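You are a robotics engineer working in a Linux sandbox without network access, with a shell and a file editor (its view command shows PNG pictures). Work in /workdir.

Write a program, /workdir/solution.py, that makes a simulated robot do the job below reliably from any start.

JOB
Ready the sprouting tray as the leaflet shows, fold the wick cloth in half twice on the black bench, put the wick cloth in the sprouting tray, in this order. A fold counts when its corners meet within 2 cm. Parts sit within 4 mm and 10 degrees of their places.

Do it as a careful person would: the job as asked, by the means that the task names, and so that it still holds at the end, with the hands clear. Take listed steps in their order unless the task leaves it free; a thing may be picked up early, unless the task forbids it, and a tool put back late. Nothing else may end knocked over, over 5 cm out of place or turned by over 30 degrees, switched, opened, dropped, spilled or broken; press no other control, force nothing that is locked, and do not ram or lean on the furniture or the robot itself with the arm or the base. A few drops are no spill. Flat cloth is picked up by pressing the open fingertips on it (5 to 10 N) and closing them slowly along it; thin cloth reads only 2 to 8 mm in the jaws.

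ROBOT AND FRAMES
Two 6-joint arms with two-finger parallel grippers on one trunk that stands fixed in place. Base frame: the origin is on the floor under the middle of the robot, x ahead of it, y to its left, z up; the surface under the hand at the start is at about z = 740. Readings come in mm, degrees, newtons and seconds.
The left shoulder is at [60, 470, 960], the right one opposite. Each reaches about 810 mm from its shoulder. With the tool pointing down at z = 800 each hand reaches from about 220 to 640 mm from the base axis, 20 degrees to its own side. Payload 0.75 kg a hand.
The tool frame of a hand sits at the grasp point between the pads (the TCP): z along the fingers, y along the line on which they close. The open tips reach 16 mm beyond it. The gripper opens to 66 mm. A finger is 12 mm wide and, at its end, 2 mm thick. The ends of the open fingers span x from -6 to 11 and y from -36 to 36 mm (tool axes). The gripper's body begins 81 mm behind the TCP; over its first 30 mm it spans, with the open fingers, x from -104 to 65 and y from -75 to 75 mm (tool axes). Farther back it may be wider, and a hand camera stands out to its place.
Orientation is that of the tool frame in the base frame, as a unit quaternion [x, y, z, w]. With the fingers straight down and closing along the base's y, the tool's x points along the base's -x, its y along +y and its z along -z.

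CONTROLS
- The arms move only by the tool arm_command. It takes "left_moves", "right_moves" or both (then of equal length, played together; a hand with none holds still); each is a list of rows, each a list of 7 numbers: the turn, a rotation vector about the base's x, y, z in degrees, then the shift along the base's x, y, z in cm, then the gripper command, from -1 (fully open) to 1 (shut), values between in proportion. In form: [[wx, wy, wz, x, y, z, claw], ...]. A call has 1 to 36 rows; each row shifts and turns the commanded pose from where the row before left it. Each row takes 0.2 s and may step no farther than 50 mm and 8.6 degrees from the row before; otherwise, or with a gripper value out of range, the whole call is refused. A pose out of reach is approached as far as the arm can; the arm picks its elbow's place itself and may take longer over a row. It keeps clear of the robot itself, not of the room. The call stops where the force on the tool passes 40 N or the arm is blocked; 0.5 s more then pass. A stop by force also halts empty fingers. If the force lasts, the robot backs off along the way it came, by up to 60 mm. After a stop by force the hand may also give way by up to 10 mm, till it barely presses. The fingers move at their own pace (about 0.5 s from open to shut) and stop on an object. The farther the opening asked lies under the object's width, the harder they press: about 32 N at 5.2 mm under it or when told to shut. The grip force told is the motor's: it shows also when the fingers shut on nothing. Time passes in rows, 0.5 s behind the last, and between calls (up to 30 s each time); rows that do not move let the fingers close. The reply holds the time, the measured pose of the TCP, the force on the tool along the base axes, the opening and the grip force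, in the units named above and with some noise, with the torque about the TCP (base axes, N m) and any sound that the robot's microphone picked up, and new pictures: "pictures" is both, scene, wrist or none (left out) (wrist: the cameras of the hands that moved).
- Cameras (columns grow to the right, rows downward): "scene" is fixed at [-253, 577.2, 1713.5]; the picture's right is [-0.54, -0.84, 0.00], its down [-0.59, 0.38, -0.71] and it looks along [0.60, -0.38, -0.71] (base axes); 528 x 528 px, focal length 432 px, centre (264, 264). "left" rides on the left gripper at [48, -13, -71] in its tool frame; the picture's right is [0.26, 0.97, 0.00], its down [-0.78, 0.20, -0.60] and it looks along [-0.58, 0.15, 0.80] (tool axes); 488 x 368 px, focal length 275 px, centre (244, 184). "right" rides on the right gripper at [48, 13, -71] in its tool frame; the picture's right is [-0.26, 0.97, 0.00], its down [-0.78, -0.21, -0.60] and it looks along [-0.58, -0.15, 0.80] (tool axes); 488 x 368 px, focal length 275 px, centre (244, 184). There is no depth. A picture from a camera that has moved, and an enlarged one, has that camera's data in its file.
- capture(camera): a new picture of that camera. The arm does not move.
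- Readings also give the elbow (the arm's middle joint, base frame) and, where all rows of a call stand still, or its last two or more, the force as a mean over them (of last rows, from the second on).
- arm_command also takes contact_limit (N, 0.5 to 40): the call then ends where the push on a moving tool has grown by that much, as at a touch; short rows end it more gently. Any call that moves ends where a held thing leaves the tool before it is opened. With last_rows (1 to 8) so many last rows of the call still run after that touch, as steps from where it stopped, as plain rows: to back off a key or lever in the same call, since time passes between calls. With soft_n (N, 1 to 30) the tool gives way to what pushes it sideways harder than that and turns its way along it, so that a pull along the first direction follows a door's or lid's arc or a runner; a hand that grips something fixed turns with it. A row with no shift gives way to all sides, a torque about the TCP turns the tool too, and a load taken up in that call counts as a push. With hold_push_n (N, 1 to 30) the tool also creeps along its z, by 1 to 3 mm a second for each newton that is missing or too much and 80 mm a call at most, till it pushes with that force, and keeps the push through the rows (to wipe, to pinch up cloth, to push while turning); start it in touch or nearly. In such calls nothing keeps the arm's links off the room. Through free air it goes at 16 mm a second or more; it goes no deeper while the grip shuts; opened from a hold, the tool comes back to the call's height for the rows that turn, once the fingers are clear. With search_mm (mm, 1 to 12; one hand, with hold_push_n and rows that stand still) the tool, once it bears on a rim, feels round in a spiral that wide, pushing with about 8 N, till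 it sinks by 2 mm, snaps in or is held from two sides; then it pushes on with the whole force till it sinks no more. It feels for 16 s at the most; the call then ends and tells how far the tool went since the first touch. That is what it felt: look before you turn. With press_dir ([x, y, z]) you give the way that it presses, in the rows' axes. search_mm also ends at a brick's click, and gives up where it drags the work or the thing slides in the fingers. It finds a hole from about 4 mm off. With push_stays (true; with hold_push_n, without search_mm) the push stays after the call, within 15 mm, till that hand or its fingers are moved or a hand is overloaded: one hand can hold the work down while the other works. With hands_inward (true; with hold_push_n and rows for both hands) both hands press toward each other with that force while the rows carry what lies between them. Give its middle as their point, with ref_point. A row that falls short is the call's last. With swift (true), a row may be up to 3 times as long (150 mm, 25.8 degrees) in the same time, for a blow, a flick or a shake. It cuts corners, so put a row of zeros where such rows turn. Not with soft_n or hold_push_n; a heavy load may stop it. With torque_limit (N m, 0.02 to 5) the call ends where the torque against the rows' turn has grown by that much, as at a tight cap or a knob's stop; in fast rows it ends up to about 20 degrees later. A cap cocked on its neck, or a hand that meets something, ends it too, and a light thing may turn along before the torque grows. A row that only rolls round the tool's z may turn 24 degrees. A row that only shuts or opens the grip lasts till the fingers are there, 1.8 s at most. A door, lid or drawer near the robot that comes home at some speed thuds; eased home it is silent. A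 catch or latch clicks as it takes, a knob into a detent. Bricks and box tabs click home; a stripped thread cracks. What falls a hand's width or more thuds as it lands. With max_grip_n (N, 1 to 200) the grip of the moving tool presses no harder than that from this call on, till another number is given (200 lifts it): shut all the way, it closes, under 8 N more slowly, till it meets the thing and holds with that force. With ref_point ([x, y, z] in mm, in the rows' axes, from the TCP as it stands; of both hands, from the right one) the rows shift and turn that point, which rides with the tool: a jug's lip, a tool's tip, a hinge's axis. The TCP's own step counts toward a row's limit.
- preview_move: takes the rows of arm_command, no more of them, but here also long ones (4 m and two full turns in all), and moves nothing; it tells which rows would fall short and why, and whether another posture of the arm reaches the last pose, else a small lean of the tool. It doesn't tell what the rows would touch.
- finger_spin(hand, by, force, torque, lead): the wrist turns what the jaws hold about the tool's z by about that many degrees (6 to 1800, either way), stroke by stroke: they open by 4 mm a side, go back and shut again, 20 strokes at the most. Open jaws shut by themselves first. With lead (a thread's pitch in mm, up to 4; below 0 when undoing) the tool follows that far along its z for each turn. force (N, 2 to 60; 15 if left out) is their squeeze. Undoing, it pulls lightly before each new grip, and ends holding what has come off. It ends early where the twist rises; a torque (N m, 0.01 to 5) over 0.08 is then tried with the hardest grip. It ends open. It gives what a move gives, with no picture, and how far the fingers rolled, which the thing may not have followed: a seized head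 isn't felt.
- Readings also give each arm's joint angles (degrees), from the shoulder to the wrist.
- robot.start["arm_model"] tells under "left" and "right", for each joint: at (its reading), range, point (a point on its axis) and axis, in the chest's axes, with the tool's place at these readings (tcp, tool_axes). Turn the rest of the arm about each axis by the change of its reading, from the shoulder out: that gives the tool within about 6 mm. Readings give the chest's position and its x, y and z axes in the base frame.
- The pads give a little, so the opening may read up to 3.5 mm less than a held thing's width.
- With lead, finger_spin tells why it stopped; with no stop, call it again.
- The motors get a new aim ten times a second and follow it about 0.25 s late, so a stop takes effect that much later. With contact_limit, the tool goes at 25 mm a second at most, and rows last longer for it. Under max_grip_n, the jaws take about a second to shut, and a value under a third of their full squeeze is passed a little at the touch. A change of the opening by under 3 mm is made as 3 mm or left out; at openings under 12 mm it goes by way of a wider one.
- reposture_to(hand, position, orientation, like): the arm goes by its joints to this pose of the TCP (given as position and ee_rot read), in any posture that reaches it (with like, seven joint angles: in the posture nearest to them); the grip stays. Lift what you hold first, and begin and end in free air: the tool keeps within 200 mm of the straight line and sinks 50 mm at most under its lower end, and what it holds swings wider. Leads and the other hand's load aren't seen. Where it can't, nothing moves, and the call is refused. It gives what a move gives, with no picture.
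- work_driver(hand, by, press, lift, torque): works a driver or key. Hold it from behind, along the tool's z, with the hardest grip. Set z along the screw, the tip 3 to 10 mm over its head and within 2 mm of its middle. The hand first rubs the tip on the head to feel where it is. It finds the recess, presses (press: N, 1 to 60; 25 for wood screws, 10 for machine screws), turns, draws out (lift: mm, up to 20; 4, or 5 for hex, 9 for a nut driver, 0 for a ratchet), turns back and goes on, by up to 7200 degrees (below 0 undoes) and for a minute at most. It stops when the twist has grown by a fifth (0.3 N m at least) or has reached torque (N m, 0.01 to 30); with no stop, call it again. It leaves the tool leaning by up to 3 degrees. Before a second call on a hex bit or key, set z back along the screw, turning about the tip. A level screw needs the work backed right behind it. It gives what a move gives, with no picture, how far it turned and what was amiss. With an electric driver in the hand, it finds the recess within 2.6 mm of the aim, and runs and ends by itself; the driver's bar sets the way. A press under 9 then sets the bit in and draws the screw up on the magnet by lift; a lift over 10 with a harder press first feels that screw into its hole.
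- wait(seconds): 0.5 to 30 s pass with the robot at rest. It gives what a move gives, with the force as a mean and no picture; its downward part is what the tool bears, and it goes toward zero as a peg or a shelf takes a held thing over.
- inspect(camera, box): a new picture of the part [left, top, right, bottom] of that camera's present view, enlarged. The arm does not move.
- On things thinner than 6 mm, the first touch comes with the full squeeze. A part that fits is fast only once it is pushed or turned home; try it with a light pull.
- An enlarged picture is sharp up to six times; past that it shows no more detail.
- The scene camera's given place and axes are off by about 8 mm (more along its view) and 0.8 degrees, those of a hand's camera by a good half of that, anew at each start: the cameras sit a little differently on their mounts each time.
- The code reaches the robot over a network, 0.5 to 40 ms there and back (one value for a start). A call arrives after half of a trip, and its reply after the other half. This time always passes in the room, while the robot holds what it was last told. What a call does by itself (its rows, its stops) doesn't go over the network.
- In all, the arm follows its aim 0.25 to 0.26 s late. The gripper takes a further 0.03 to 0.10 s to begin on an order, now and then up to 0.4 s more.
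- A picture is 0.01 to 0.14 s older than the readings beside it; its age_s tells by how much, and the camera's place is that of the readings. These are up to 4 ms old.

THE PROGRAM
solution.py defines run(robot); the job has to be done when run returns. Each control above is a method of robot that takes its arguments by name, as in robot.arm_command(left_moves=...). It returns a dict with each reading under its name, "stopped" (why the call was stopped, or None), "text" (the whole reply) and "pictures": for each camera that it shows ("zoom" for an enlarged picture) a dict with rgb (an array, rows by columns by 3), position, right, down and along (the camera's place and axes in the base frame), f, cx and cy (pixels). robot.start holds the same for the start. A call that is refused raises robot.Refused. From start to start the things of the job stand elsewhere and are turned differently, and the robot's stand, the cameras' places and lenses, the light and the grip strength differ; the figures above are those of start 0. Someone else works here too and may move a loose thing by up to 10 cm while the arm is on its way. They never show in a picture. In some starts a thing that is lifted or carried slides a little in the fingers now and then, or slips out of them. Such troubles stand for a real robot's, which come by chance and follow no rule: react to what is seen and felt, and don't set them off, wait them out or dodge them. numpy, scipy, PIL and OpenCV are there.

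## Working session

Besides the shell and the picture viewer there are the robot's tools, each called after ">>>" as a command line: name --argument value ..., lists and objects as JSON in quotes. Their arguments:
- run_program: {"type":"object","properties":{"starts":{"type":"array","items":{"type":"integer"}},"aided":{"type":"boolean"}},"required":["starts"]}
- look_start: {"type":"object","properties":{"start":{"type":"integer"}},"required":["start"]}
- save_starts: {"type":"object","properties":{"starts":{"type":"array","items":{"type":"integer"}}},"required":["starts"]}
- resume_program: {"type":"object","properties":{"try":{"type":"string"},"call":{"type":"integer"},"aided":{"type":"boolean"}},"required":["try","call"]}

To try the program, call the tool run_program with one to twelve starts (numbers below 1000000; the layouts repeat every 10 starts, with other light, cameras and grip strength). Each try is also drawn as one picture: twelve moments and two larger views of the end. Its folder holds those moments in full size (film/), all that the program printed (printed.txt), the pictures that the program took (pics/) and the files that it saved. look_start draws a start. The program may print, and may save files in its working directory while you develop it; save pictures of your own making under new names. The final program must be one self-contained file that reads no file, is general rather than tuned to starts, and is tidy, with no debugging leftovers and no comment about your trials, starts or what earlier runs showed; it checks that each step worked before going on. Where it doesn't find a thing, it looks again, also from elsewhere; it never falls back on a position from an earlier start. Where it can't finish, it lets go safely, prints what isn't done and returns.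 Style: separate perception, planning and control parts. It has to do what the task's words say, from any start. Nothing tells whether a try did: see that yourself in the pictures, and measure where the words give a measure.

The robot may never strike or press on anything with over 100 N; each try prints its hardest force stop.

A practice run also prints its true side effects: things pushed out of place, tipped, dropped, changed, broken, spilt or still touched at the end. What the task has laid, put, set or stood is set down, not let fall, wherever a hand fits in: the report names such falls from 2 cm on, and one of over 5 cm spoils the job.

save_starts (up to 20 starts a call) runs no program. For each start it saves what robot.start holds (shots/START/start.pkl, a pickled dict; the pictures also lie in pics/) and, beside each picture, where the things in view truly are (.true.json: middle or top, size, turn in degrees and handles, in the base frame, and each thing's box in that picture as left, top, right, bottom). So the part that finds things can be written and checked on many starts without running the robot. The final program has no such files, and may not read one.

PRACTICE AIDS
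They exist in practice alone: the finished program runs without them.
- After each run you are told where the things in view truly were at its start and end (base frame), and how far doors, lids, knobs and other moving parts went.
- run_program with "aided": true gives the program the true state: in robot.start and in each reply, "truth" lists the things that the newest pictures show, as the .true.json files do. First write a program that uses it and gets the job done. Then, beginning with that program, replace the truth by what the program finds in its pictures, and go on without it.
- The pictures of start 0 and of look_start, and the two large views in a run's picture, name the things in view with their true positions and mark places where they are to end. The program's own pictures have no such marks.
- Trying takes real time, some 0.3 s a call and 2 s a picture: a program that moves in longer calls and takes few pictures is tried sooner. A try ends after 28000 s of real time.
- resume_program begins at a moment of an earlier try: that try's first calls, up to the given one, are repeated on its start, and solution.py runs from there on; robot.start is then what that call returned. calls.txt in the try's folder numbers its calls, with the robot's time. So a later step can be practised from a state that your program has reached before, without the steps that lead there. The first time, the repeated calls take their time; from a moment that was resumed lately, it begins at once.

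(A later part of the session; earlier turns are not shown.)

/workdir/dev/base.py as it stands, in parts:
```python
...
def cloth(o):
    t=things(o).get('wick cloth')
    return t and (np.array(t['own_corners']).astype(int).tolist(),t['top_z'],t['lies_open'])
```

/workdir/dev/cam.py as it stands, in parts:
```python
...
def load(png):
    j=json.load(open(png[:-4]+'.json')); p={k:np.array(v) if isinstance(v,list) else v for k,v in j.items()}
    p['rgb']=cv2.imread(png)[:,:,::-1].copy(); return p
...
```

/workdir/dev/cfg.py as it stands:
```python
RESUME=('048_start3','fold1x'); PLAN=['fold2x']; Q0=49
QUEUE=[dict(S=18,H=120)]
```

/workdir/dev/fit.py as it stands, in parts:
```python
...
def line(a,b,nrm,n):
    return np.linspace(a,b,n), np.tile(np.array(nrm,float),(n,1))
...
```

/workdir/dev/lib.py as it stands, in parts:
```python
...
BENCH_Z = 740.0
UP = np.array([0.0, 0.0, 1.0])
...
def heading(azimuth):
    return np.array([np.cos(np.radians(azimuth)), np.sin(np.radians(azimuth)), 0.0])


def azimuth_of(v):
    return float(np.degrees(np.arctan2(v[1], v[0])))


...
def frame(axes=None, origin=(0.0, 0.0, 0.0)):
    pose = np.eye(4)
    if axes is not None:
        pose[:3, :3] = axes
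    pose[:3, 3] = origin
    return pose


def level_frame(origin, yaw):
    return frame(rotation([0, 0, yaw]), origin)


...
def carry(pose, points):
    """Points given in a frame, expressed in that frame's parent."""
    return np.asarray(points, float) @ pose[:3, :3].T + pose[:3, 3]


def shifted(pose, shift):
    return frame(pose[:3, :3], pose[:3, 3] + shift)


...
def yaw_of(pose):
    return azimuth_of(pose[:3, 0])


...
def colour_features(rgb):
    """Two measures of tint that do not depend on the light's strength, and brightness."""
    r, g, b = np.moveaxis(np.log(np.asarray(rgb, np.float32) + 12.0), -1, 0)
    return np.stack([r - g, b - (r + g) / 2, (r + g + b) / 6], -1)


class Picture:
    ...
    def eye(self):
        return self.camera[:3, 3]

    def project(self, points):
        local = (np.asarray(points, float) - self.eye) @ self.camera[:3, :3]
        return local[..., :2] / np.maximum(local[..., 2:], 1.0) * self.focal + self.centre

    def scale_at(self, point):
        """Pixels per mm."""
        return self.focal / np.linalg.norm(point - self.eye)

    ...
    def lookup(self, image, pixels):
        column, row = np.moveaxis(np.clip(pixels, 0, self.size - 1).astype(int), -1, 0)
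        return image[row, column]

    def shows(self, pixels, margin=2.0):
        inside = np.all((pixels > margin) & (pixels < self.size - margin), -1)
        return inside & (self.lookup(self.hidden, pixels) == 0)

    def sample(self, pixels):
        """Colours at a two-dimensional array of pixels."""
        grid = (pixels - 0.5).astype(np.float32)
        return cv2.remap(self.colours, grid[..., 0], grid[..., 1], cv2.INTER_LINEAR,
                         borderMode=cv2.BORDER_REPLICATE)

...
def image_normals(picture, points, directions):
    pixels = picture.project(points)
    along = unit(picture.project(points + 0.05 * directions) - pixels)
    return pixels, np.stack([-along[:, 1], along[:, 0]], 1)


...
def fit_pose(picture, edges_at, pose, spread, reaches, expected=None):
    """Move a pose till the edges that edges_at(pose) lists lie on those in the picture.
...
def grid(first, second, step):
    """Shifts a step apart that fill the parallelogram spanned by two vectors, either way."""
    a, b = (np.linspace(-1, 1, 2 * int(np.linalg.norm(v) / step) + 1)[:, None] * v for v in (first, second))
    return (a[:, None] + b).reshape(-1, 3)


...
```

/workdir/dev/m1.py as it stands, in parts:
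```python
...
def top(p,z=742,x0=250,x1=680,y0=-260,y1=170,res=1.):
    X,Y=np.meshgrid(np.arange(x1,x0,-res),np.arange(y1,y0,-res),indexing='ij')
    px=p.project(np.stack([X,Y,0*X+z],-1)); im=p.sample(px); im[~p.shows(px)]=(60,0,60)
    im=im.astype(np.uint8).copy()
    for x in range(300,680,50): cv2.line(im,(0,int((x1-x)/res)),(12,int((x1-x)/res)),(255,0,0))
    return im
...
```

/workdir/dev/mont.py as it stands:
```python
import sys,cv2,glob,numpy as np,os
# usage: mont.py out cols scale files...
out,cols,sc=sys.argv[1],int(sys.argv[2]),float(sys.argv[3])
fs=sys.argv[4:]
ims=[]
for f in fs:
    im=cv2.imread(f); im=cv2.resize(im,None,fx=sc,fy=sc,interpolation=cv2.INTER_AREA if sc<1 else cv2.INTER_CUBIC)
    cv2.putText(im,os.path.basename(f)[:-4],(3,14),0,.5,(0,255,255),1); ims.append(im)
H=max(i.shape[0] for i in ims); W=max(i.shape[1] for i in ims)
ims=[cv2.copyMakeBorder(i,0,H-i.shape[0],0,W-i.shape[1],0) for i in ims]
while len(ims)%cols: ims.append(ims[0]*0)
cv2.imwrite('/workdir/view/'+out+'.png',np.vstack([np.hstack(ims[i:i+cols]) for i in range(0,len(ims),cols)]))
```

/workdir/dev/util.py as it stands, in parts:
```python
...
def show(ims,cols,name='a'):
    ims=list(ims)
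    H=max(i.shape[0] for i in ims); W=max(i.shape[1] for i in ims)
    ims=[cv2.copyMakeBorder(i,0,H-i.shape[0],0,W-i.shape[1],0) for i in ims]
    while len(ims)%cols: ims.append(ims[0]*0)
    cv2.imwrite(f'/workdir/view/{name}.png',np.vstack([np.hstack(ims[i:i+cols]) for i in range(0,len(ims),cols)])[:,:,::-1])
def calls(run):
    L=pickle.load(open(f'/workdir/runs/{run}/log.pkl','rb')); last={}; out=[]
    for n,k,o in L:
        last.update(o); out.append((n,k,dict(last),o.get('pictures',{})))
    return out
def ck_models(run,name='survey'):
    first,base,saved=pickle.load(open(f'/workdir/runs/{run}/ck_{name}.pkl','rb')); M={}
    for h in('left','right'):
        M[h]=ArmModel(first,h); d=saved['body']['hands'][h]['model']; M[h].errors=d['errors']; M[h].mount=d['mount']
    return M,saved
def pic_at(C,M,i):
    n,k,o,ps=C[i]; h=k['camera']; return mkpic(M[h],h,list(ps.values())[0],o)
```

```bash
cd /workdir; cat dev/c1.py dev/c2.py dev/c5.py dev/rep.sh dev/util.py dev/m1.py; ls runs | tail -5; cat runs/049_start3/notes.txt
```

```text
def corner_edges(pose):
    along=np.arange(4,44,2.0)[:,None]
    a,b=pose[:3,:3]@heading(45),pose[:3,:3]@heading(-45)
    return np.vstack([pose[:3,3]+along*a,pose[:3,3]+along*b]),np.vstack([np.tile(-a,(len(along),1)),np.tile(b,(len(along),1))])
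def sight_corner(picture,pose,span=30):
    light=cv2.GaussianBlur(colour_features(picture.rgb)[...,2],(0,0),1.0)
    shifts=grid(span*heading(0),span*heading(90),1.5); best=None
    for yaw in np.arange(-12,12.1,4):
        p=pose@level_frame([0,0,0],yaw); P,D=corner_edges(p); N=np.cross(UP,D)
        i,o=picture.project(P+2.5*N+shifts[:,None]),picture.project(P-2.5*N+shifts[:,None])
        s=(np.clip(picture.lookup(light,i)-picture.lookup(light,o),-.2,.25)*picture.shows(i)*picture.shows(o)).sum(1)
        if best is None or s.max()>best[0]: best=(s.max(),shifted(p,shifts[s.argmax()]))
    def edges_at(p):
        P,D=corner_edges(p); px,n=image_normals(picture,P,D); sign=np.sign(((picture.project(P+np.cross(UP,D))-px)*n).sum(1))
        k=picture.shows(px); return P[k],D[k],(sign[:,None]*UP)[k]
    sc=picture.scale_at(pose[:3,3])
    return fit_pose(picture,edges_at,best[1],[5,5,.01,.01,.01,6],np.maximum(2,np.array([4,3,2])*sc))
def cl():
    t=truth('wick cloth'); return np.array(t['own_corners'])
def zoom(job,X=(450,-60,760),r=250):
    p=Picture(job.body.robot.start['pictures']['scene']); c=p.project(np.array(X,float)); h=r*p.scale_at(np.array(X,float))
    job.body.call('inspect',camera='scene',box=[int(c[0]-h),int(c[1]-h),int(c[0]+h),int(c[1]+h)])
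    t=truth('wick cloth'); note('   cloth',cl().astype(int).tolist(),t['top_z'],t['lies_open'],*[(h.tip.round(),h.opening) for h in (job.left,job.right)])
def corner_at(hand,c,yaw,span=30):
    s=sight_corner(hand.look(),level_frame([c[0],c[1],742],yaw),span); note('corner',hand.side,s.pose[:3,3],yaw_of(s.pose),s.matched,s.share); return s.pose[:3,3]


ZW=(120,20,368,206)
def pinch(body,G,push=8):
    body.move({h:[shifted(G[h],UP*12)] for h in G},speed=SLOW)
    for h in G: h.settle(shifted(G[h],UP*10),level=1.5,height=4)
    body.move({h:[G[h]] for h in G},speed=SLOW)
    for _ in range(3):
        for h in G: h.load=-push; h.aperture=max(h.opening,12) if _ else h.aperture
        body.follow({h:[h.pose]*2 for h in G},pressing=True)
        w0=max(h.opening for h in G); n=max(int((w0-14)/7)+1,1)
        rows={h:[body.row(np.zeros(6),w) for w in list(np.linspace(h.opening,min(h.opening,14),n+1)[1:])+[0]] for h in G}
        for h in G: h.aperture=0
        if not body.send(rows): break
    for h in G: note('closed',h.side,difference(h.pose,G[h]),h.opening,h.force); h.load=0
def away(job):
    job.body.move({h:[raised(h,h.pose,850),shifted(rest_pose(h),[-60,s*150,0])] for h,s in((job.left,1),(job.right,-1))}); zoom(job)
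def fold1(job):
    b=job.body; L,R=job.left,job.right; zoom(job); c=cl(); w=W1
    near={L:c[0],R:c[1]}; far={L:c[3],R:c[2]}; sg={L:1,R:-1}; az={L:-90,R:90}; tilt={L:12,R:0}
    for h in near: h.aperture=w
    def grip(h):
        return aimed(np.r_[(near[h]+far[h])[:2]/2,742.5]+[0,-(14 if h is L else -5),0],az[h],tilt[h])
    b.move({h:over(h,shifted(grip(h),[0,sg[h]*75,170])) for h in near})
    for h in near:
        p=h.look()
        for d,y in((near,-45),(far,-135)):
            s=sight_corner(p,level_frame([*d[h][:2],742],y*sg[h]),12); note('corner',s.pose[:3,3],s.matched); d[h]=s.pose[:3,3]
    b.move({h:[shifted(grip(h),UP*30)] for h in near})
    pinch(b,{h:grip(h) for h in near}); zoom(job)
    if min(h.opening for h in near)<.8: raise Trouble('missed')
    A={h:h.tip for h in near}
    def at(h,x,z): return aimed([x,A[h][1],742+z],az[h],tilt[h])
    for ts in ([(480,60),(440,150),(285,155)],[(310,127),(365,75)],[(425,18),(450,8)]):
        b.move({h:[at(h,*t) for t in ts] for h in near},speed=STEADY); zoom(job)
    b.set_openings({h:18 for h in near},1)
    b.move({h:[shifted(h.pose,[0,0,70])] for h in near},speed=SLOW*2)
    for h in near: h.look()
    away(job)
def peek(job):
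    b=job.body; L,R=job.left,job.right; c=cl(); m=c.mean(0); L.aperture=66
    L.move(*over(L,aimed([m[0]+5,m[1],800],0,20),870)); L.look(); L.look((100,0,388,217)); away(job)
def edge_at(p,point,outward,span=25):
    t=np.arange(-span,span,.5); px=p.project(np.asarray(point,float)+t[None,:,None]*outward+np.array([-2,0,2])[:,None,None]*np.cross(UP,outward))
    v=colour_features(p.sample(px))[...,2].mean(0); d=gaussian_filter1d(v,2,order=1)*p.shows(px).all(0)
    return point+t[d.argmin()]*outward,d.min()
def rolled(pose,a): return turned(pose,[a,0,0],carry(pose,FINGERTIP))
def fold2(job):
    b=job.body; L,R=job.left,job.right; b.call('capture',camera='scene'); c=cl(); w=W2
    xe=c[:,0].mean(); ym=c[:,1].mean()
    for h in (L,R): h.aperture=w
    tilt={L:TL,R:0}
    P={L:np.array([xe,ym,742]),R:np.array([xe+146,ym,745])}
    b.move({h:over(h,aimed(P[h]+[(-4 if h is L else 10),0,36],0,tilt[h]),850) for h in P})
    p=L.look(); e=[edge_at(p,P[L]+[0,y,0],-heading(0)) for y in(-23,0,23)]; note(e); P[L]=np.array([(e[0][0][0]+e[2][0][0])/2+XL,ym,744])
    p=R.look(); e=[edge_at(p,P[R]+[0,y,0],heading(0)) for y in(-23,0,23)]; note(e); P[R]=np.array([(e[0][0][0]+e[2][0][0])/2+XR,ym,743])
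    G={h:aimed(P[h],0,tilt[h]) for h in P}
    pinch(b,G); zoom(job,(380,-40,780),200)
    if min(h.opening for h in P)<.8: raise Trouble('missed')
    A={h:h.tip for h in P}; half=(A[R][0]-A[L][0]+STRETCH)/2; xm=(A[R][0]+A[L][0])/2
    def at(h,y,z,yaw):
        s=1 if h is R else -1
        return rolled(aimed([xm,y,742+z]+s*half*heading(yaw),yaw,tilt[h]),np.clip((y+60)/3.5,0,30) if h is R else 0)
    for ts in ([(ym+5,50,0)],[(ym+50,145,-10),(YH,150,-20)],[(YH-25,128,-20),(YH-80,108,-20)],[(YH-120,70,-20),(YH-175,20,-20),(YH-200,10,-20)]):
        b.move({h:[at(h,*t) for t in ts] for h in P},speed=STEADY); zoom(job,(380,-40,780),200)
        for h in P: h.look()
    b.set_openings({h:18 for h in P},1)
    b.move({h:[shifted(h.pose,UP*70)] for h in P},speed=SLOW*2)
    for h in P: h.look()
    away(job)

import os
def queued():
    n=int(max(os.listdir('/workdir/runs'))[:3]); return QUEUE[max(0,min(len(QUEUE)-1,n-Q0))]
def spread(): 
    c=cl()[:,:2]; return np.linalg.norm(c[:,None]-c,axis=-1).max()
def f2(job):
    q=queued(); note(q)
    b=job.body; L,R=job.left,job.right; b.call('capture',camera='scene'); c=cl(); w=46
    xe=c[:,0].mean(); ym=c[:,1].mean()+q.get('YO',0)
    for h in (L,R): h.aperture=w
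    tilt={L:q.get('TL',28),R:0}
    P={L:np.array([xe,ym,742]),R:np.array([xe+146,ym,745])}
    b.move({h:over(h,aimed(P[h]+[(-4 if h is L else 10),0,36],0,tilt[h]),850) for h in P})
    p=L.look(); e=[edge_at(p,P[L]+[0,y,0],-heading(0)) for y in(-23,0,23)]; P[L]=np.array([(e[0][0][0]+e[2][0][0])/2+q['XL'],ym,744])
    p=R.look(); e=[edge_at(p,P[R]+[0,y,0],heading(0)) for y in(-23,0,23)]; P[R]=np.array([(e[0][0][0]+e[2][0][0])/2+q['XR'],ym,743])
    G={h:aimed(P[h],0,tilt[h]) for h in P}
    pinch(b,G)
    if min(h.opening for h in P)<.8: raise Trouble('missed')
    A={h:h.tip for h in P}; half=(A[R][0]-A[L][0]+q['S'])/2; xm=(A[R][0]+A[L][0])/2
    def at(h,x,y,z,yaw,lean=0):
        s=1 if h is R else -1
        p=aimed([x,y,742+z]+s*half*heading(yaw),yaw,tilt[h])
        return turned(p,heading(yaw)*lean,carry(p,FINGERTIP))
    for ts in [[(xm,ym,50,0)]+q['path'][0]]+q['path'][1:]:
        b.move({h:[at(h,*t) for t in ts] for h in P},speed=STEADY); zoom(job,(340,-30,760),200)
        if min(h.opening for h in P)<.8: raise Trouble('lost')
        if ts[-1][2]>100:
            for h in P: h.look()
    b.set_openings({h:18 for h in P},1)
    b.move({h:[shifted(h.pose,UP*70)] for h in P},speed=SLOW*2)
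    for h in P: h.look()
    away(job); note('SPREAD',spread())
def tcl(job):
    job.body.call('capture',camera='scene'); c=cl(); note('   cloth',c.astype(int).tolist(),truth('wick cloth')['top_z']); return c
def scoop(job):
    q=queued(); note(q); b=job.body; L,R=job.left,job.right; c=tcl(job); Z=(100,0,388,217)
    P=dict(zip((L,R),q))   # outside, inset, width, push
    C={L:np.array([min(c[0][0],c[3][0]),min(c[0][1],c[3][1]),742.]),R:np.array([min(c[1][0],c[2][0]),max(c[1][1],c[2][1]),742.])}; sg={L:1,R:-1}
    def grip(h): return aimed(C[h]+[P[h][2]/2-P[h][0],-sg[h]*P[h][1],-0.5],-90*sg[h],0)
    for h in P: h.aperture=P[h][2]
    b.move({h:over(h,shifted(grip(h),[0,sg[h]*25,50]),860) for h in P})
    for h in P:
        s=sight_corner(h.look(),level_frame(C[h],-45*sg[h]),12); note('corner',s.pose[:3,3],s.matched); C[h]=s.pose[:3,3]
    G={h:grip(h) for h in P}
    b.move({h:[shifted(G[h],UP*12)] for h in G},speed=SLOW)
    for h in G: h.settle(shifted(G[h],UP*10),level=1.5,height=4)
    b.move({h:[G[h]] for h in G},speed=SLOW)
    for h in G: h.load=-P[h][3]
    b.follow({h:[h.pose]*2 for h in G},pressing=True)
    for h in G: note('pressed',difference(h.pose,G[h]),h.force); h.look(Z)
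    for k in (.5,0):
        ws={h:np.linspace(h.aperture,14+k*(P[h][2]-14),4)[1:] for h in G}
        b.send({h:[b.row(np.zeros(6),x) for x in list(ws[h])+[0]*(k==0)] for h in G})
        for h in G: h.aperture=ws[h][-1]*(k>0); h.look(Z); note('closing',h.side,h.opening,difference(h.pose,G[h]),h.force)
    tcl(job)
    for h in G: h.load=0
    b.move({h:[shifted(h.pose,[5,sg[h]*-5,45])] for h in G},speed=SLOW)
    for h in G: h.look(Z); note('lifted',h.opening,h.tip)
    tcl(job)
#!/bin/bash
# rep.sh n pictures scale: notes and last pictures of the newest n runs
cd /workdir; date; fs=""
for r in $(ls runs | tail -$1); do echo "--- $r"; grep -v "==" runs/$r/notes.txt | cut -c1-${4:-165} | sed 's/array//g'; cat runs/$r/printed.txt; fs="$fs $(ls runs/$r/pics/*.png | grep -v _scene | tail -$2)"; done
python3 dev/mont.py a $2 $3 $fs
import pickle,time,sys; from lib import *
np.set_printoptions(precision=2, suppress=True, linewidth=200)
def models(st):
    M={}
    for h in('left','right'):
        M[h]=ArmModel(st,h); M[h].mount,_=find_camera_mount(st['pictures'][h],stated_tool(st,h),st[h+'_width'])
    return M
def mkpic(m,h,data,o):
    q=m.solve(stated_tool(o,h),np.array(o[h+'_joint angles'])[m.JOINTS]); tool=m.true_pose(q)
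    p=Picture(data,tool@m.mount); p.tool=tool; p.joints=q; p.hide_fingers(o[h+'_width']); return p
def hand_pics(run):
    L=pickle.load(open(f'/workdir/runs/{run}/log.pkl','rb')); last={}; out=[]
    for n,k,o in L:
        last.update(o)
        for c,p in o.get('pictures',{}).items():
            h=k.get('camera',c)
            if h!='scene': out.append((h,p,dict(last)))
    return L[0][2],out
def draw(p,solids,sc=2,hide=True):
    im=cv2.resize(p.rgb,None,fx=sc,fy=sc,interpolation=cv2.INTER_CUBIC)
    if hide:
        cs,_=cv2.findContours(p.hidden,cv2.RETR_LIST,cv2.CHAIN_APPROX_SIMPLE); cv2.drawContours(im,[(c*sc).astype(np.int32) for c in cs],-1,(255,0,255),1)
    if solids:
        P,D,C=visible_edges(p,solids); uv,n=image_normals(p,P,D); off,f=find_edges(p,uv,n,C,2.)
        for u,o,ff in zip(uv,off,f): cv2.circle(im,tuple(int(x*16) for x in u*sc-.5),20,(0,255,255) if ff and abs(o)<1 else (255,0,0),-1,cv2.LINE_AA,4)
    return im
def show(ims,cols,name='a'):
    ims=list(ims)
    H=max(i.shape[0] for i in ims); W=max(i.shape[1] for i in ims)
    ims=[cv2.copyMakeBorder(i,0,H-i.shape[0],0,W-i.shape[1],0) for i in ims]
    while len(ims)%cols: ims.append(ims[0]*0)
    cv2.imwrite(f'/workdir/view/{name}.png',np.vstack([np.hstack(ims[i:i+cols]) for i in range(0,len(ims),cols)])[:,:,::-1])
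def calls(run):
    L=pickle.load(open(f'/workdir/runs/{run}/log.pkl','rb')); last={}; out=[]
    for n,k,o in L:
        last.update(o); out.append((n,k,dict(last),o.get('pictures',{})))
    return out
def ck_models(run,name='survey'):
    first,base,saved=pickle.load(open(f'/workdir/runs/{run}/ck_{name}.pkl','rb')); M={}
    for h in('left','right'):
        M[h]=ArmModel(first,h); d=saved['body']['hands'][h]['model']; M[h].errors=d['errors']; M[h].mount=d['mount']
    return M,saved
def pic_at(C,M,i):
    n,k,o,ps=C[i]; h=k['camera']; return mkpic(M[h],h,list(ps.values())[0],o)
from util import *
def top(p,z=742,x0=250,x1=680,y0=-260,y1=170,res=1.):
    X,Y=np.meshgrid(np.arange(x1,x0,-res),np.arange(y1,y0,-res),indexing='ij')
    px=p.project(np.stack([X,Y,0*X+z],-1)); im=p.sample(px); im[~p.shows(px)]=(60,0,60)
    im=im.astype(np.uint8).copy()
    for x in range(300,680,50): cv2.line(im,(0,int((x1-x)/res)),(12,int((x1-x)/res)),(255,0,0))
    return im
if __name__=='__main__':
    M,_=ck_models('014_start3','return'); C=calls('021_start3')
    ims=[top(pic_at(C,M,i)) for i in range(len(C)) if C[i][0]=='capture' and i+169 in(172,173,197,198)]
    C=calls('022_start3'); ims+=[top(pic_at(C,M,3))]
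    import json
    for s in (0,1,2,4,5):
        st=pickle.load(open(f'../shots/{s}/start.pkl','rb')); ims.append(top(Picture(st['pictures']['scene'])))
    show(ims,5)
045_start3
046_start3
047_start3
048_start3
049_start3
[191 0s] == fold2x
[191 0s] {'S': 18, 'H': 120}
[192 0s]    cloth [[251, 15, 740], [552, 3, 741], [557, 3, 742], [256, 19, 741]] 755.00
[194 278s] corner [254.3  20.6 741. ] [253.5  17.  741. ] 34
[195 278s] corner [ 253.2 -117.2  744. ] [ 252.5 -133.1  744. ] 38
[197 282s]    stop: stopped in row 6 (left hand): the force on the tool passed its limit at 43 N (the readings are from after the 
[198 283s]    stop: stopped in row 3 (left hand): the force on the tool passed its limit at 58 N (the readings are from after the 
[199 284s]    stop: stopped in row 3 (left hand): the force on the tool passed its limit at 56 N (the readings are from after the 
[200 285s]    stop: stopped in row 2 (left hand): the force on the tool passed its limit at 50 N (the readings are from after the 
[201 286s]    stop: stopped in row 2 (left hand): the force on the tool passed its limit at 49 N (the readings are from after the 
[202 287s]    stop: stopped in row 2 (left hand): the force on the tool passed its limit at 54 N (the readings are from after the 
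[203 288s]    stop: stopped in row 2 (left hand): the force on the tool passed its limit at 46 N (the readings are from after the 
[203 288s] at [ 5.5  4.1 15.9 -1.4  0.   0.8] [-1.2  1.7  1. ]
[205 290s]    stop: stopped in row 2 (right hand): the force on the tool passed its limit at 68 N (the readings are from after the
[206 291s]    stop: stopped in row 2 (right hand): the force on the tool passed its limit at 60 N (the readings are from after the
[207 292s]    stop: stopped in row 2 (right hand): the force on the tool passed its limit at 56 N (the readings are from after the
[208 293s]    stop: stopped in row 2 (right hand): the force on the tool passed its limit at 48 N (the readings are from after the
[209 294s]    stop: stopped in row 2 (right hand): the force on the tool passed its limit at 46 N (the readings are from after the
[210 295s]    stop: stopped in row 2 (right hand): the force on the tool passed its limit at 51 N (the readings are from after the
[210 295s] at [  3.4 -12.   12.7   0.5   0.3  -1.5] [-0.7 -0.2  2.2]
[212 297s] closed 1.20
[213 297s] closed 1.60
[216 300s]    cloth [[245, 9, 746], [548, 3, 741], [552, 4, 742], [279, 2, 820]] 823.00 0.50 (array([287.,   6., 817.]), 0.8) (array([ 285., -111.,  818.]), 1.6)
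[218 305s]    cloth [[356, -125, 777], [544, 5, 741], [549, 5, 742], [406, -6, 883]] 886.00 0.33 (array([411.,  -1., 878.]), 0.8) (array([ 406., -117.,  876.]), 1.6)
[220 310s]    cloth [[453, -62, 763], [544, 5, 741], [549, 5, 742], [532, -11, 824]] 827.00 0.25 (array([533.,  -6., 820.]), 0.8) (array([ 532., -125.,  820.]), 1.6)
[224 312s]    cloth [[538, 11, 782], [544, 5, 741], [549, 5, 742], [550, -10, 783]] 787.00 0.26 (array([550.,  -5., 780.]), 0.8) (array([ 548., -125.,  781.]), 1.6)
[226 312s] miss [ 2.5  4.5 -0. ]
[228 315s]    cloth [[530, 8, 774], [544, 5, 741], [548, 5, 742], [551, -9, 764]] 778.00 0.27 (array([551.,  -5., 761.]), 0.8) (array([ 551., -125.,  764.]), 1.6)
[235 327s]    cloth [[562, 13, 741], [544, 5, 741], [549, 6, 742], [571, -7, 741]] 777.00 0.28 (array([299., 450., 958.]), 13.6) (array([ 300., -449.,  957.]), 13.6)
[235 327s] SPREAD 29.55
[235 327s] == done fold2x 
```

```bash
cd /workdir; ls runs/049_start3/pics/*.png runs/048_start3/pics/*.png | xargs -n1 basename | tr '\n' ' '; python3 dev/mont.py a 4 1 $(ls runs/048_start3/pics/*.png | grep -v scene | tail -8) $(ls runs/049_start3/pics/*.png | grep -v scene | head -8)
```

```text
202_left.png 203_zoom.png 205_left.png 206_right.png 216_zoom.png 219_zoom.png 222_left.png 223_right.png 226_zoom.png 227_zoom.png 228_scene.png 230_left.png 231_right.png 240_left.png 248_right.png 250_left.png 251_right.png 253_zoom.png 255_zoom.png 258_zoom.png 259_left.png 260_right.png 262_zoom.png 263_left.png 264_right.png 266_zoom.png 269_left.png 270_right.png 274_zoom.png 
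```

View /workdir/view/a.png

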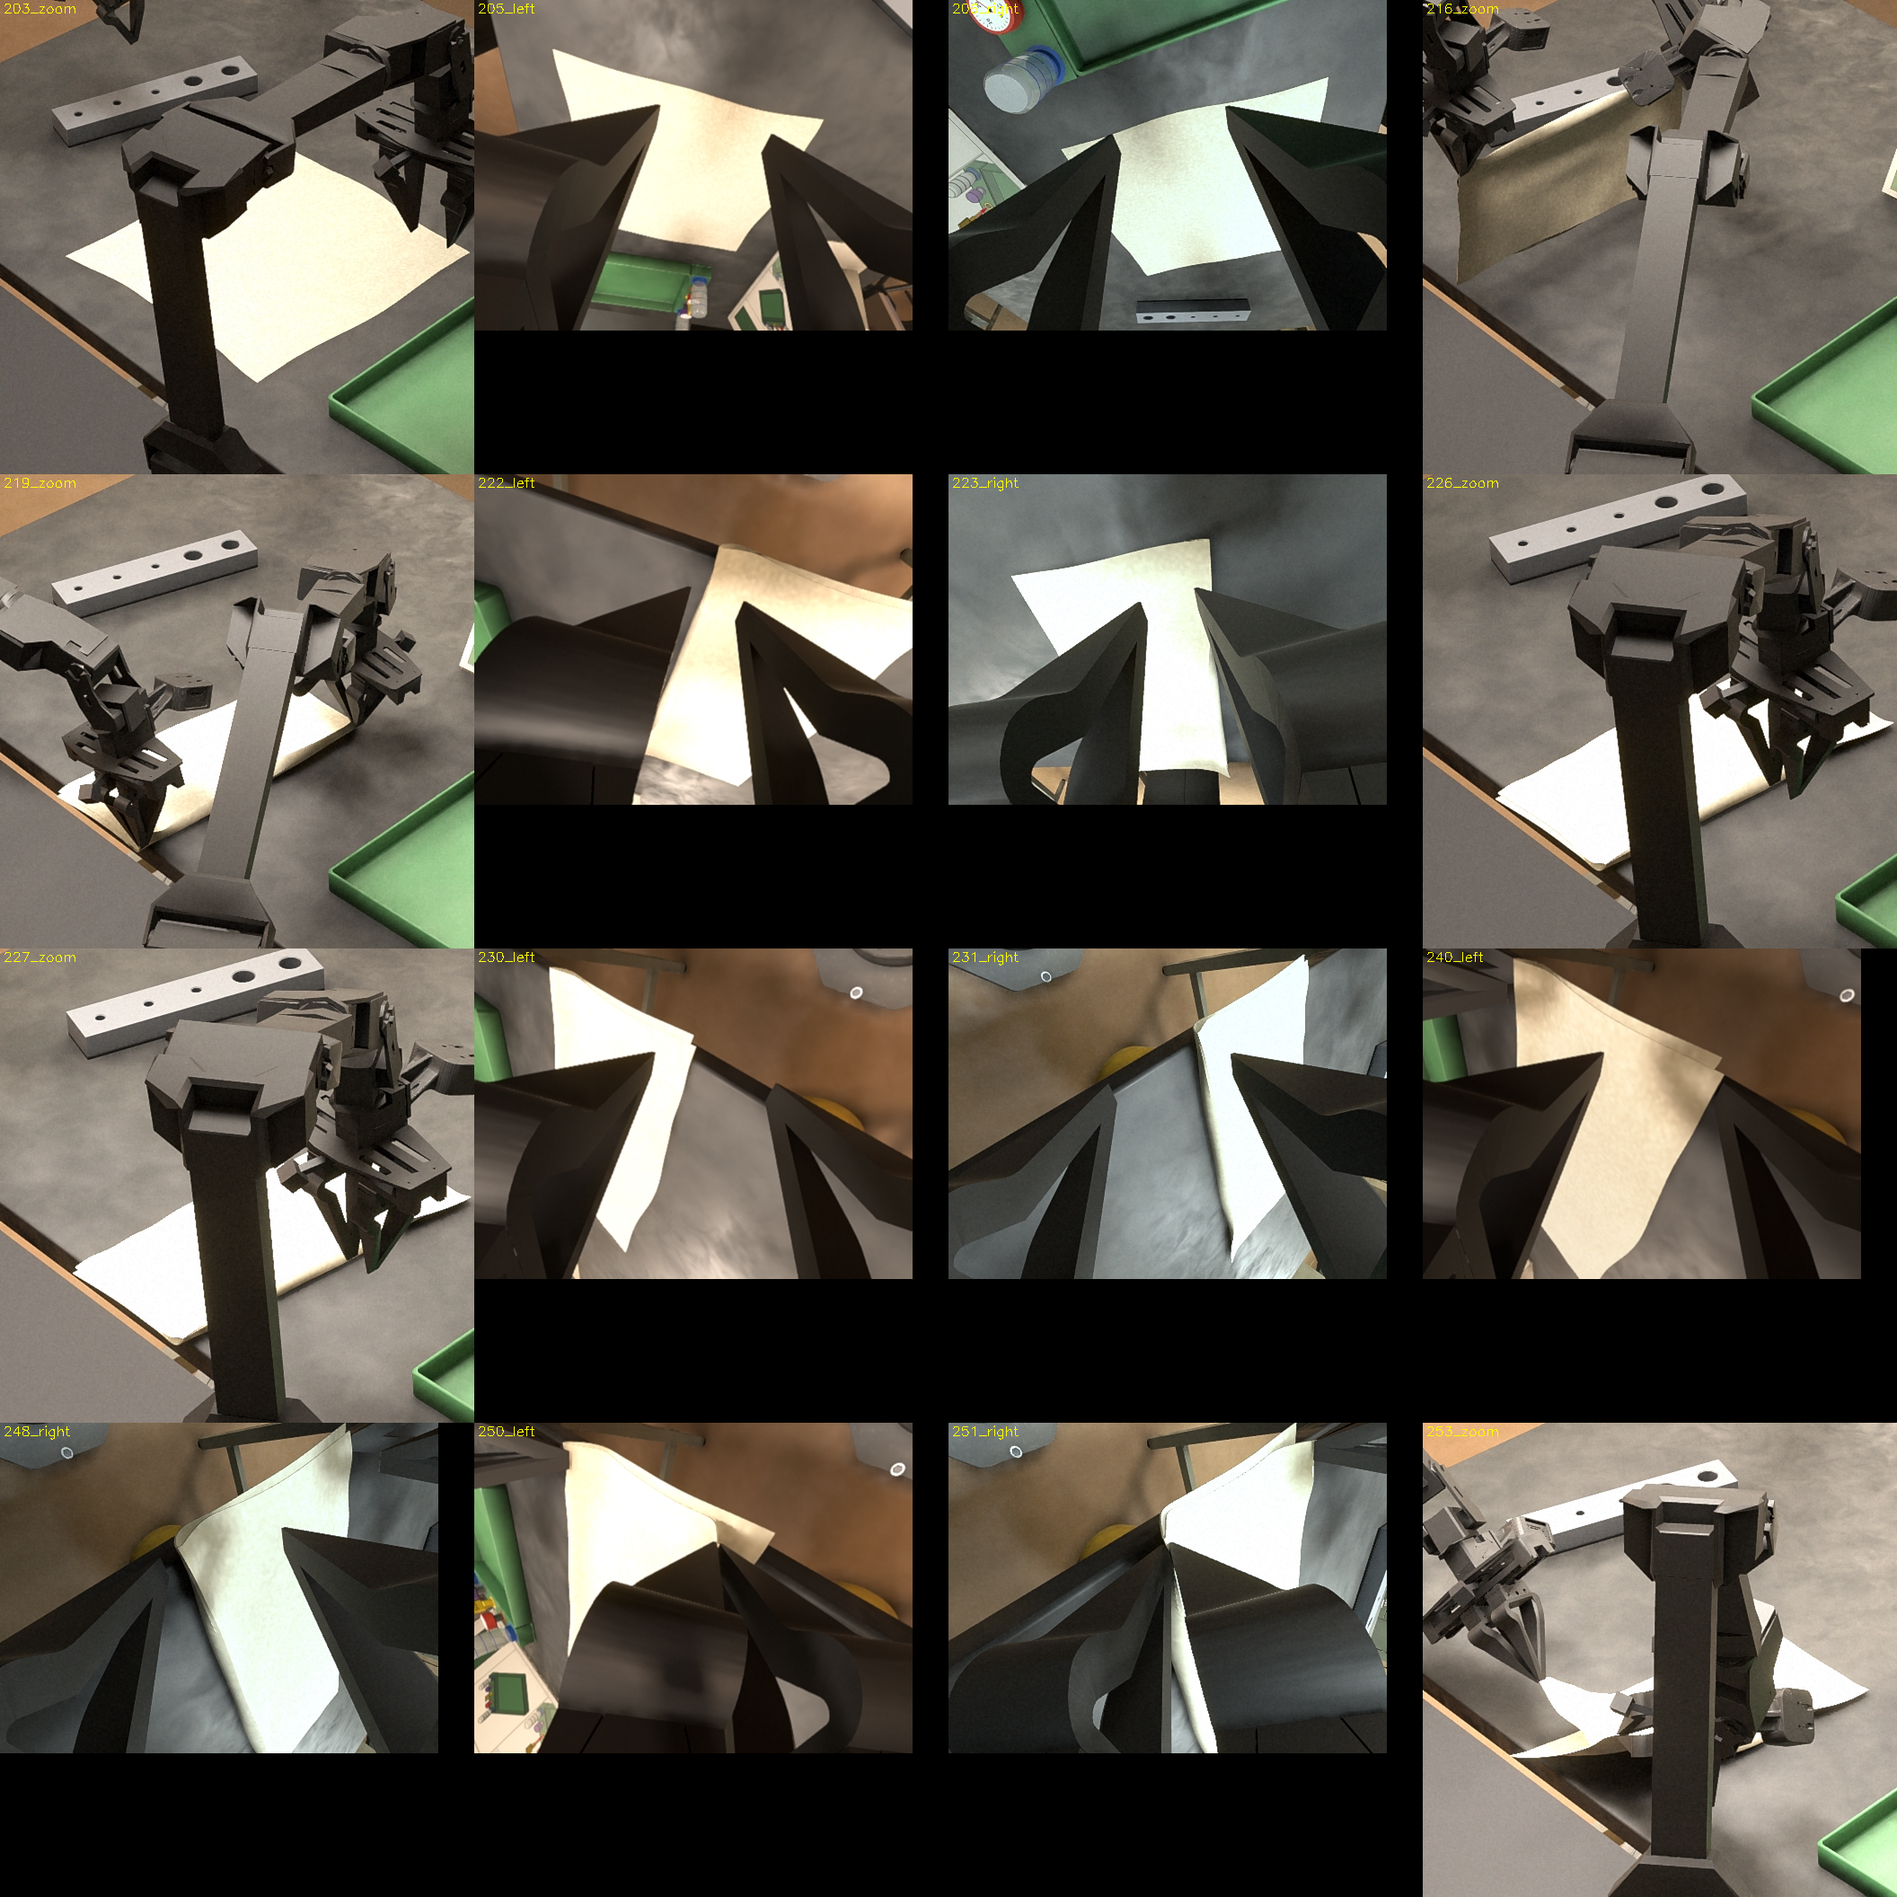

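```bash
cd /workdir/dev; cat > m2.py <<'E'
from m1 import *
M,_=ck_models('014_start3','return')
ims=[]
for run in ('048_start3','049_start3'):
    C=calls(run)
    for i in range(len(C)):
        if C[i][0]=='capture' and C[i][1]['camera']!='scene':
            p=pic_at(C,M,i); print(run,i,C[i][1],p.eye)
            im=top(p,740,200,400,-230,110,.75); cv2.line(im,(0,int((400-275)/.75)),(30,int((400-275)/.75)),(0,255,0)); ims.append(im)
show(ims[:8],4)
E
python3 m2.py; python3 - <<'E'
import json,glob
for s in range(10):
    d=json.load(open(glob.glob(f'/workdir/shots/{s}/pics/*scene.true.json')[0]))
    if s==0: print(d if isinstance(d,list) else d.keys())
    ts=d if isinstance(d,list) else d['things']
    for t in ts:
        if 'bench' in t['name'] or 'cloth' in t['name']: print(s,{k:v for k,v in t.items() if k not in('box',)})
    if s>1: break
E
```

```text
048_start3 3 {'camera': 'left'} [ 455.73  208.94 1000.84]
048_start3 4 {'camera': 'right'} [ 477.59 -323.93  993.12]
048_start3 18 {'camera': 'left'} [ 214.05 -123.24  898.28]
048_start3 19 {'camera': 'right'} [ 595.17 -144.23  907.11]
049_start3 3 {'camera': 'left'} [206.27 101.1  863.18]
049_start3 4 {'camera': 'right'} [ 203.82 -220.11  863.53]
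049_start3 13 {'camera': 'left'} [223.23  49.18 838.09]
049_start3 20 {'camera': 'right'} [ 218.01 -158.31  833.19]
049_start3 22 {'camera': 'left'} [223.3   49.48 838.11]
049_start3 23 {'camera': 'right'} [ 218.11 -158.52  832.97]
049_start3 30 {'camera': 'left'} [577.31  52.53 889.44]
049_start3 31 {'camera': 'right'} [ 572.63 -177.71  895.57]
049_start3 34 {'camera': 'left'} [598.93  53.47 846.02]
049_start3 35 {'camera': 'right'} [ 595.66 -177.41  853.02]
049_start3 40 {'camera': 'left'} [595.65  99.39 880.33]
049_start3 41 {'camera': 'right'} [ 599.32 -219.93  883.2 ]
dict_keys(['time_s', 'things'])
0 {'name': 'wick cloth', 'centre': [486.0, -56.0, 740.0], 'corners': [[325.0, 97.0, 741.0], [333.0, -206.0, 741.0], [637.0, -203.0, 741.0], [629.0, 99.0, 741.0]], 'top_z': 742.0, 'own_corners': [[325.0, 97.0, 741.0], [333.0, -206.0, 741.0], [637.0, -203.0, 741.0], [629.0, 99.0, 741.0]], 'lies_open': 1.0}
0 {'name': 'black bench', 'top': [615.0, -95.0, 740.0], 'size': [1090.0, 680.0], 'yaw': -90.0}
1 {'name': 'wick cloth', 'centre': [486.0, -56.0, 740.0], 'corners': [[325.0, 97.0, 741.0], [333.0, -206.0, 741.0], [637.0, -203.0, 741.0], [629.0, 99.0, 741.0]], 'top_z': 742.0, 'own_corners': [[325.0, 97.0, 741.0], [333.0, -206.0, 741.0], [637.0, -203.0, 741.0], [629.0, 99.0, 741.0]], 'lies_open': 1.0}
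2 {'name': 'wick cloth', 'centre': [486.0, -56.0, 740.0], 'corners': [[325.0, 97.0, 741.0], [333.0, -206.0, 741.0], [637.0, -203.0, 741.0], [629.0, 99.0, 741.0]], 'top_z': 742.0, 'own_corners': [[325.0, 97.0, 741.0], [333.0, -206.0, 741.0], [637.0, -203.0, 741.0], [629.0, 99.0, 741.0]], 'lies_open': 1.0}
2 {'name': 'black bench', 'top': [615.0, -95.0, 740.0], 'size': [1090.0, 680.0], 'yaw': -90.0}
```

View /workdir/view/a.png

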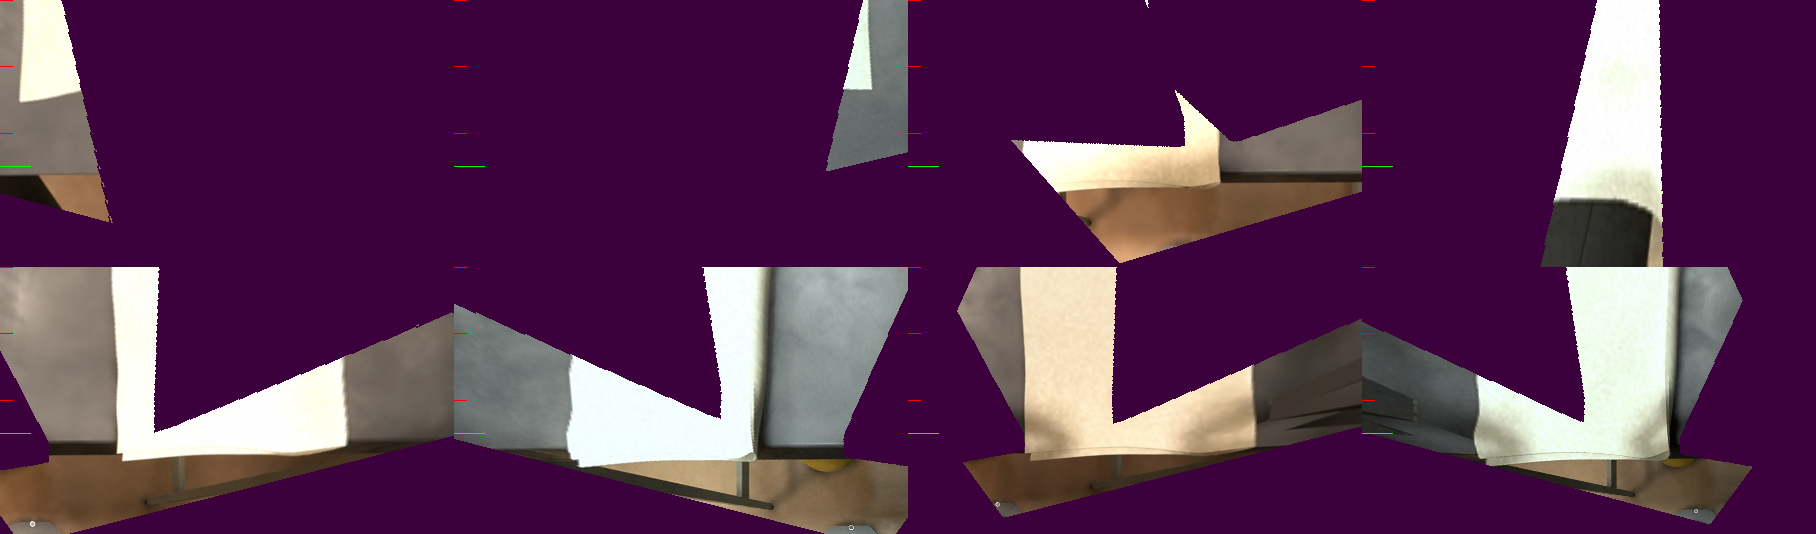

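```bash
cd /workdir; cat > src/40_cloth.py <<'E'
# ============================================================================
# Perception: the cloth and the bench's edge
# ============================================================================

CLOTH_Z = BENCH_Z + 1.5
OPEN, HALVED, QUARTERED = (304.0, 304.0), (304.0, 146.0), (146.0, 146.0)


@dataclass
class Cloth:
    """The cloth's outline: a rectangle about the origin of a level frame."""
    pose: np.ndarray
    size: tuple

    @property
    def middle(self):
        return self.pose[:3, 3]

    def corner(self, along, across):
        """The frame of a corner, given by two signs; its x axis points into the cloth."""
        place = [along * self.size[0] / 2, across * self.size[1] / 2, 0.0]
        return self.pose @ level_frame(place, azimuth_of([-along, -across]))

    def outline(self):
        """Points on the outline, and the direction into the cloth at each."""
        points, inward = [], []
        for axis in (0, 1):
            out, along = np.eye(3)[axis], np.eye(3)[1 - axis]
            count = int(self.size[1 - axis] / 18)
            steps = np.linspace(-1, 1, count)[:, None] * (self.size[1 - axis] / 2 - 12) * along
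            for sign in (1, -1):
                points.append(steps + sign * out * self.size[axis] / 2)
                inward.append(np.tile(-sign * out, (count, 1)))
        return np.vstack(points), np.vstack(inward)


def corner_outline():
    """The outline next to a corner, in the corner's frame."""
    steps = np.arange(4.0, 44.0, 2.0)[:, None]
    first, second = heading(45), heading(-45)
    return np.vstack([steps * first, steps * second]), np.repeat([second, first], len(steps), 0)


def match_outline(pictures, outline, pose, span, turn, gap):
    """Shift and turn an outline till it is bright inside and dark outside, a gap from it.

    Returns its pose, and for each of its points in how many pictures it was in view and was so.
    """
    points, inward = outline
    step = gap * 0.7
    shifts = grid(span * heading(0), span * heading(90), step)
    count = int(np.radians(turn) * np.abs(points).max() / step) + 1
    lights = [cv2.GaussianBlur(colour_features(picture.rgb)[..., 2], (0, 0), 1.0) for picture in pictures]
    trials = []
    for yaw in np.linspace(-turn, turn, 2 * count + 1):
        trial = pose @ level_frame([0, 0, 0], yaw)
        inner, outer = (carry(trial, points + sign * gap * inward) + shifts[:, None] for sign in (1, -1))
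        score = seen = matched = 0
        for picture, light in zip(pictures, lights):
            a, b = picture.project(inner), picture.project(outer)
            shown = picture.shows(a) & picture.shows(b)
            contrast = picture.lookup(light, a) - picture.lookup(light, b) - 0.09
            score = score + (np.clip(contrast, -0.09, 0.12) * shown).sum(1)
            seen, matched = seen + shown, matched + (shown & (contrast > 0))
        best = score.argmax()
        trials.append((score[best], shifted(trial, shifts[best]), seen[best], matched[best]))
    return max(trials, key=lambda trial: trial[0])[1:]


def sight_cloth(pictures, cloth, span, turn):
    """The cloth near where it is believed to be, and the share of its outline that lies as it should."""
    outline = cloth.outline()
    pose, _, _ = match_outline(pictures, outline, cloth.pose, span, turn, 13.0)
    pose, _, _ = match_outline(pictures, outline, pose, 14.0, 5.0, 4.0)
    _, seen, matched = match_outline(pictures, outline, pose, 0.0, 0.0, 12.0)
    sides = sum(matched[outline[1] @ heading(azimuth) > 0.9].sum() >= 2 for azimuth in (0, 90, 180, 270))
    return Cloth(pose, cloth.size), float(matched.sum() / seen.sum()) if sides >= 3 else 0.0


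def sight_corner(picture, corner, span):
    """Where a corner of the cloth is, given its believed frame; None if it is not seen."""
    points, inward = corner_outline()
    pose, _, _ = match_outline([picture], (points, inward), corner, span, 14.0, 2.5)

    def edges_at(trial):
        places, into = carry(trial, points), inward @ trial[:3, :3].T
        along = np.cross(into, UP)
        pixels, normals = image_normals(picture, places, along)
        lighter = np.sign(((picture.project(places + into) - pixels) * normals).sum(1))[:, None] * UP
        shown = picture.shows(pixels)
        return places[shown], along[shown], lighter[shown]

    reaches = np.maximum(2.0, np.array([4.0, 3.0, 2.0]) * picture.scale_at(pose[:3, 3]))
    pose = fit_pose(picture, edges_at, pose, [5, 5, 0.01, 0.01, 0.01, 6], reaches).pose
    _, _, matched = match_outline([picture], (points, inward), pose, 0.0, 0.0, 4.5)
    return pose[:3, 3] if min(half.sum() for half in np.split(matched, 2)) >= 5 else None


def sight_bench_edge(picture, point, span, length):
    """The x at which the bench's top ends toward the robot, within a span of the point; None if it is not seen."""
    offsets = np.arange(span, -span, -0.5)
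    lines = np.linspace(-length / 2, length / 2, 15)[:, None, None] * heading(90) + offsets[:, None] * heading(0)
    pixels = picture.project(np.r_[point[:2], BENCH_Z] + lines)
    shown = cv2.erode(picture.shows(pixels).astype(np.uint8), np.ones((1, 13))) > 0
    slopes = gaussian_filter1d(colour_features(picture.sample(pixels)), 2.0, axis=1, order=1)
    strength = np.linalg.norm((slopes * shown[..., None]).sum(0), axis=-1) / np.maximum(shown.sum(0), 6)
    peaks = (strength > max(0.012, 0.3 * strength.max())) & (strength > np.roll(strength, -1))
    return float(point[0] + offsets[peaks.argmax()]) if peaks.any() else None


E
cat > dev/m3.py <<'E'
from m1 import *
M,_=ck_models('014_start3','return')
C=calls('048_start3'); P=[pic_at(C,M,i) for i in (3,4)]
for ps in (P,P[:1],P[1:]):
    t=time.time(); c,s=sight_cloth(ps,Cloth(level_frame([430,0,CLOTH_Z],0),OPEN),130,45); print(c.middle,yaw_of(c.pose),s,time.time()-t)
c,s=sight_cloth(P,Cloth(level_frame([430,0,CLOTH_Z],0),OPEN),130,45)
for p,j in zip(P,(1,-1)):
    for i in (-1,1):
        t=time.time(); print(i,j,c.corner(i,j)[:3,3],sight_corner(p,c.corner(i,j),14),time.time()-t)
print('edge',sight_bench_edge(P[0],[280,140],40,60))
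P=[pic_at(C,M,i) for i in (18,19)]
c,s=sight_cloth(P,Cloth(level_frame([400,-50,CLOTH_Z],0),HALVED),50,15); print(c.middle,yaw_of(c.pose),s)
C=calls('049_start3'); P=[pic_at(C,M,i) for i in (3,4)]
c,s=sight_cloth(P,Cloth(level_frame([400,-50,CLOTH_Z],0),HALVED),50,15); print(c.middle,yaw_of(c.pose),s)
for p,j in zip(P,(1,-1)):
    k=sight_corner(p,c.corner(-1,j),20); print(k,sight_bench_edge(p,[272,k[1]+j*28],12,36))
for ii in ((30,31),(34,35),(40,41)):
    P=[pic_at(C,M,i) for i in ii]
    for p,j in zip(P,(1,-1)): print(ii,sight_corner(p,c.corner(1,j),25))
c,s=sight_cloth(P,Cloth(level_frame([470,-50,CLOTH_Z],0),QUARTERED),50,15); print(c.middle,yaw_of(c.pose),s)
show([top(pic_at(C,M,i),741,350,650,-200,100,.75) for i in (30,31,34,35,40,41)],6)
E
cat dev/build.sh; dev/build.sh dev/debug.py dev/c1.py dev/c2.py dev/c5.py dev/c6.py dev/cfg.py; cd dev; python3 m3.py
```

```text
#!/bin/bash
# build.sh [extra files]: lib.py from src; solution.py = src + extras
cd /workdir; cat src/*.py > dev/lib.py; cat src/*.py "$@" > solution.py
[482.91 -55.71 741.5 ] 2.2142857142857153 1.0 1.5127942562103271
[484.83 -54.83 741.5 ] 2.0 1.0 0.6951308250427246
[479.23 -52.91 741.5 ] -0.7857142857142854 1.0 0.6978170871734619
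-1 1 [325.15  90.3  741.5 ] [328.24  96.33 741.5 ] 0.12797880172729492
1 1 [628.93 102.05 741.5 ] [627.71 106.03 741.5 ] 0.12814617156982422
-1 -1 [ 336.9  -213.47  741.5 ] [ 334.84 -203.82  741.5 ] 0.12770986557006836
1 -1 [ 640.67 -201.73  741.5 ] None 0.12397098541259766
edge 268.5
[401.6 -57.2 741.5] -4.0 0.896551724137931
[407.2 -52.8 741.5] -2.0000000000000004 0.9482758620689655
[254.07  21.02 741.5 ] 268.5
[ 253.98 -114.92  741.5 ] 265.5
(30, 31) None
(30, 31) None
(34, 35) None
(34, 35) None
(40, 41) [562.47  18.46 741.5 ]
(40, 41) [ 565.17 -125.04  741.5 ]
[492.8 -57.2 741.5] -1.6666666666666663 0.8064516129032258
```

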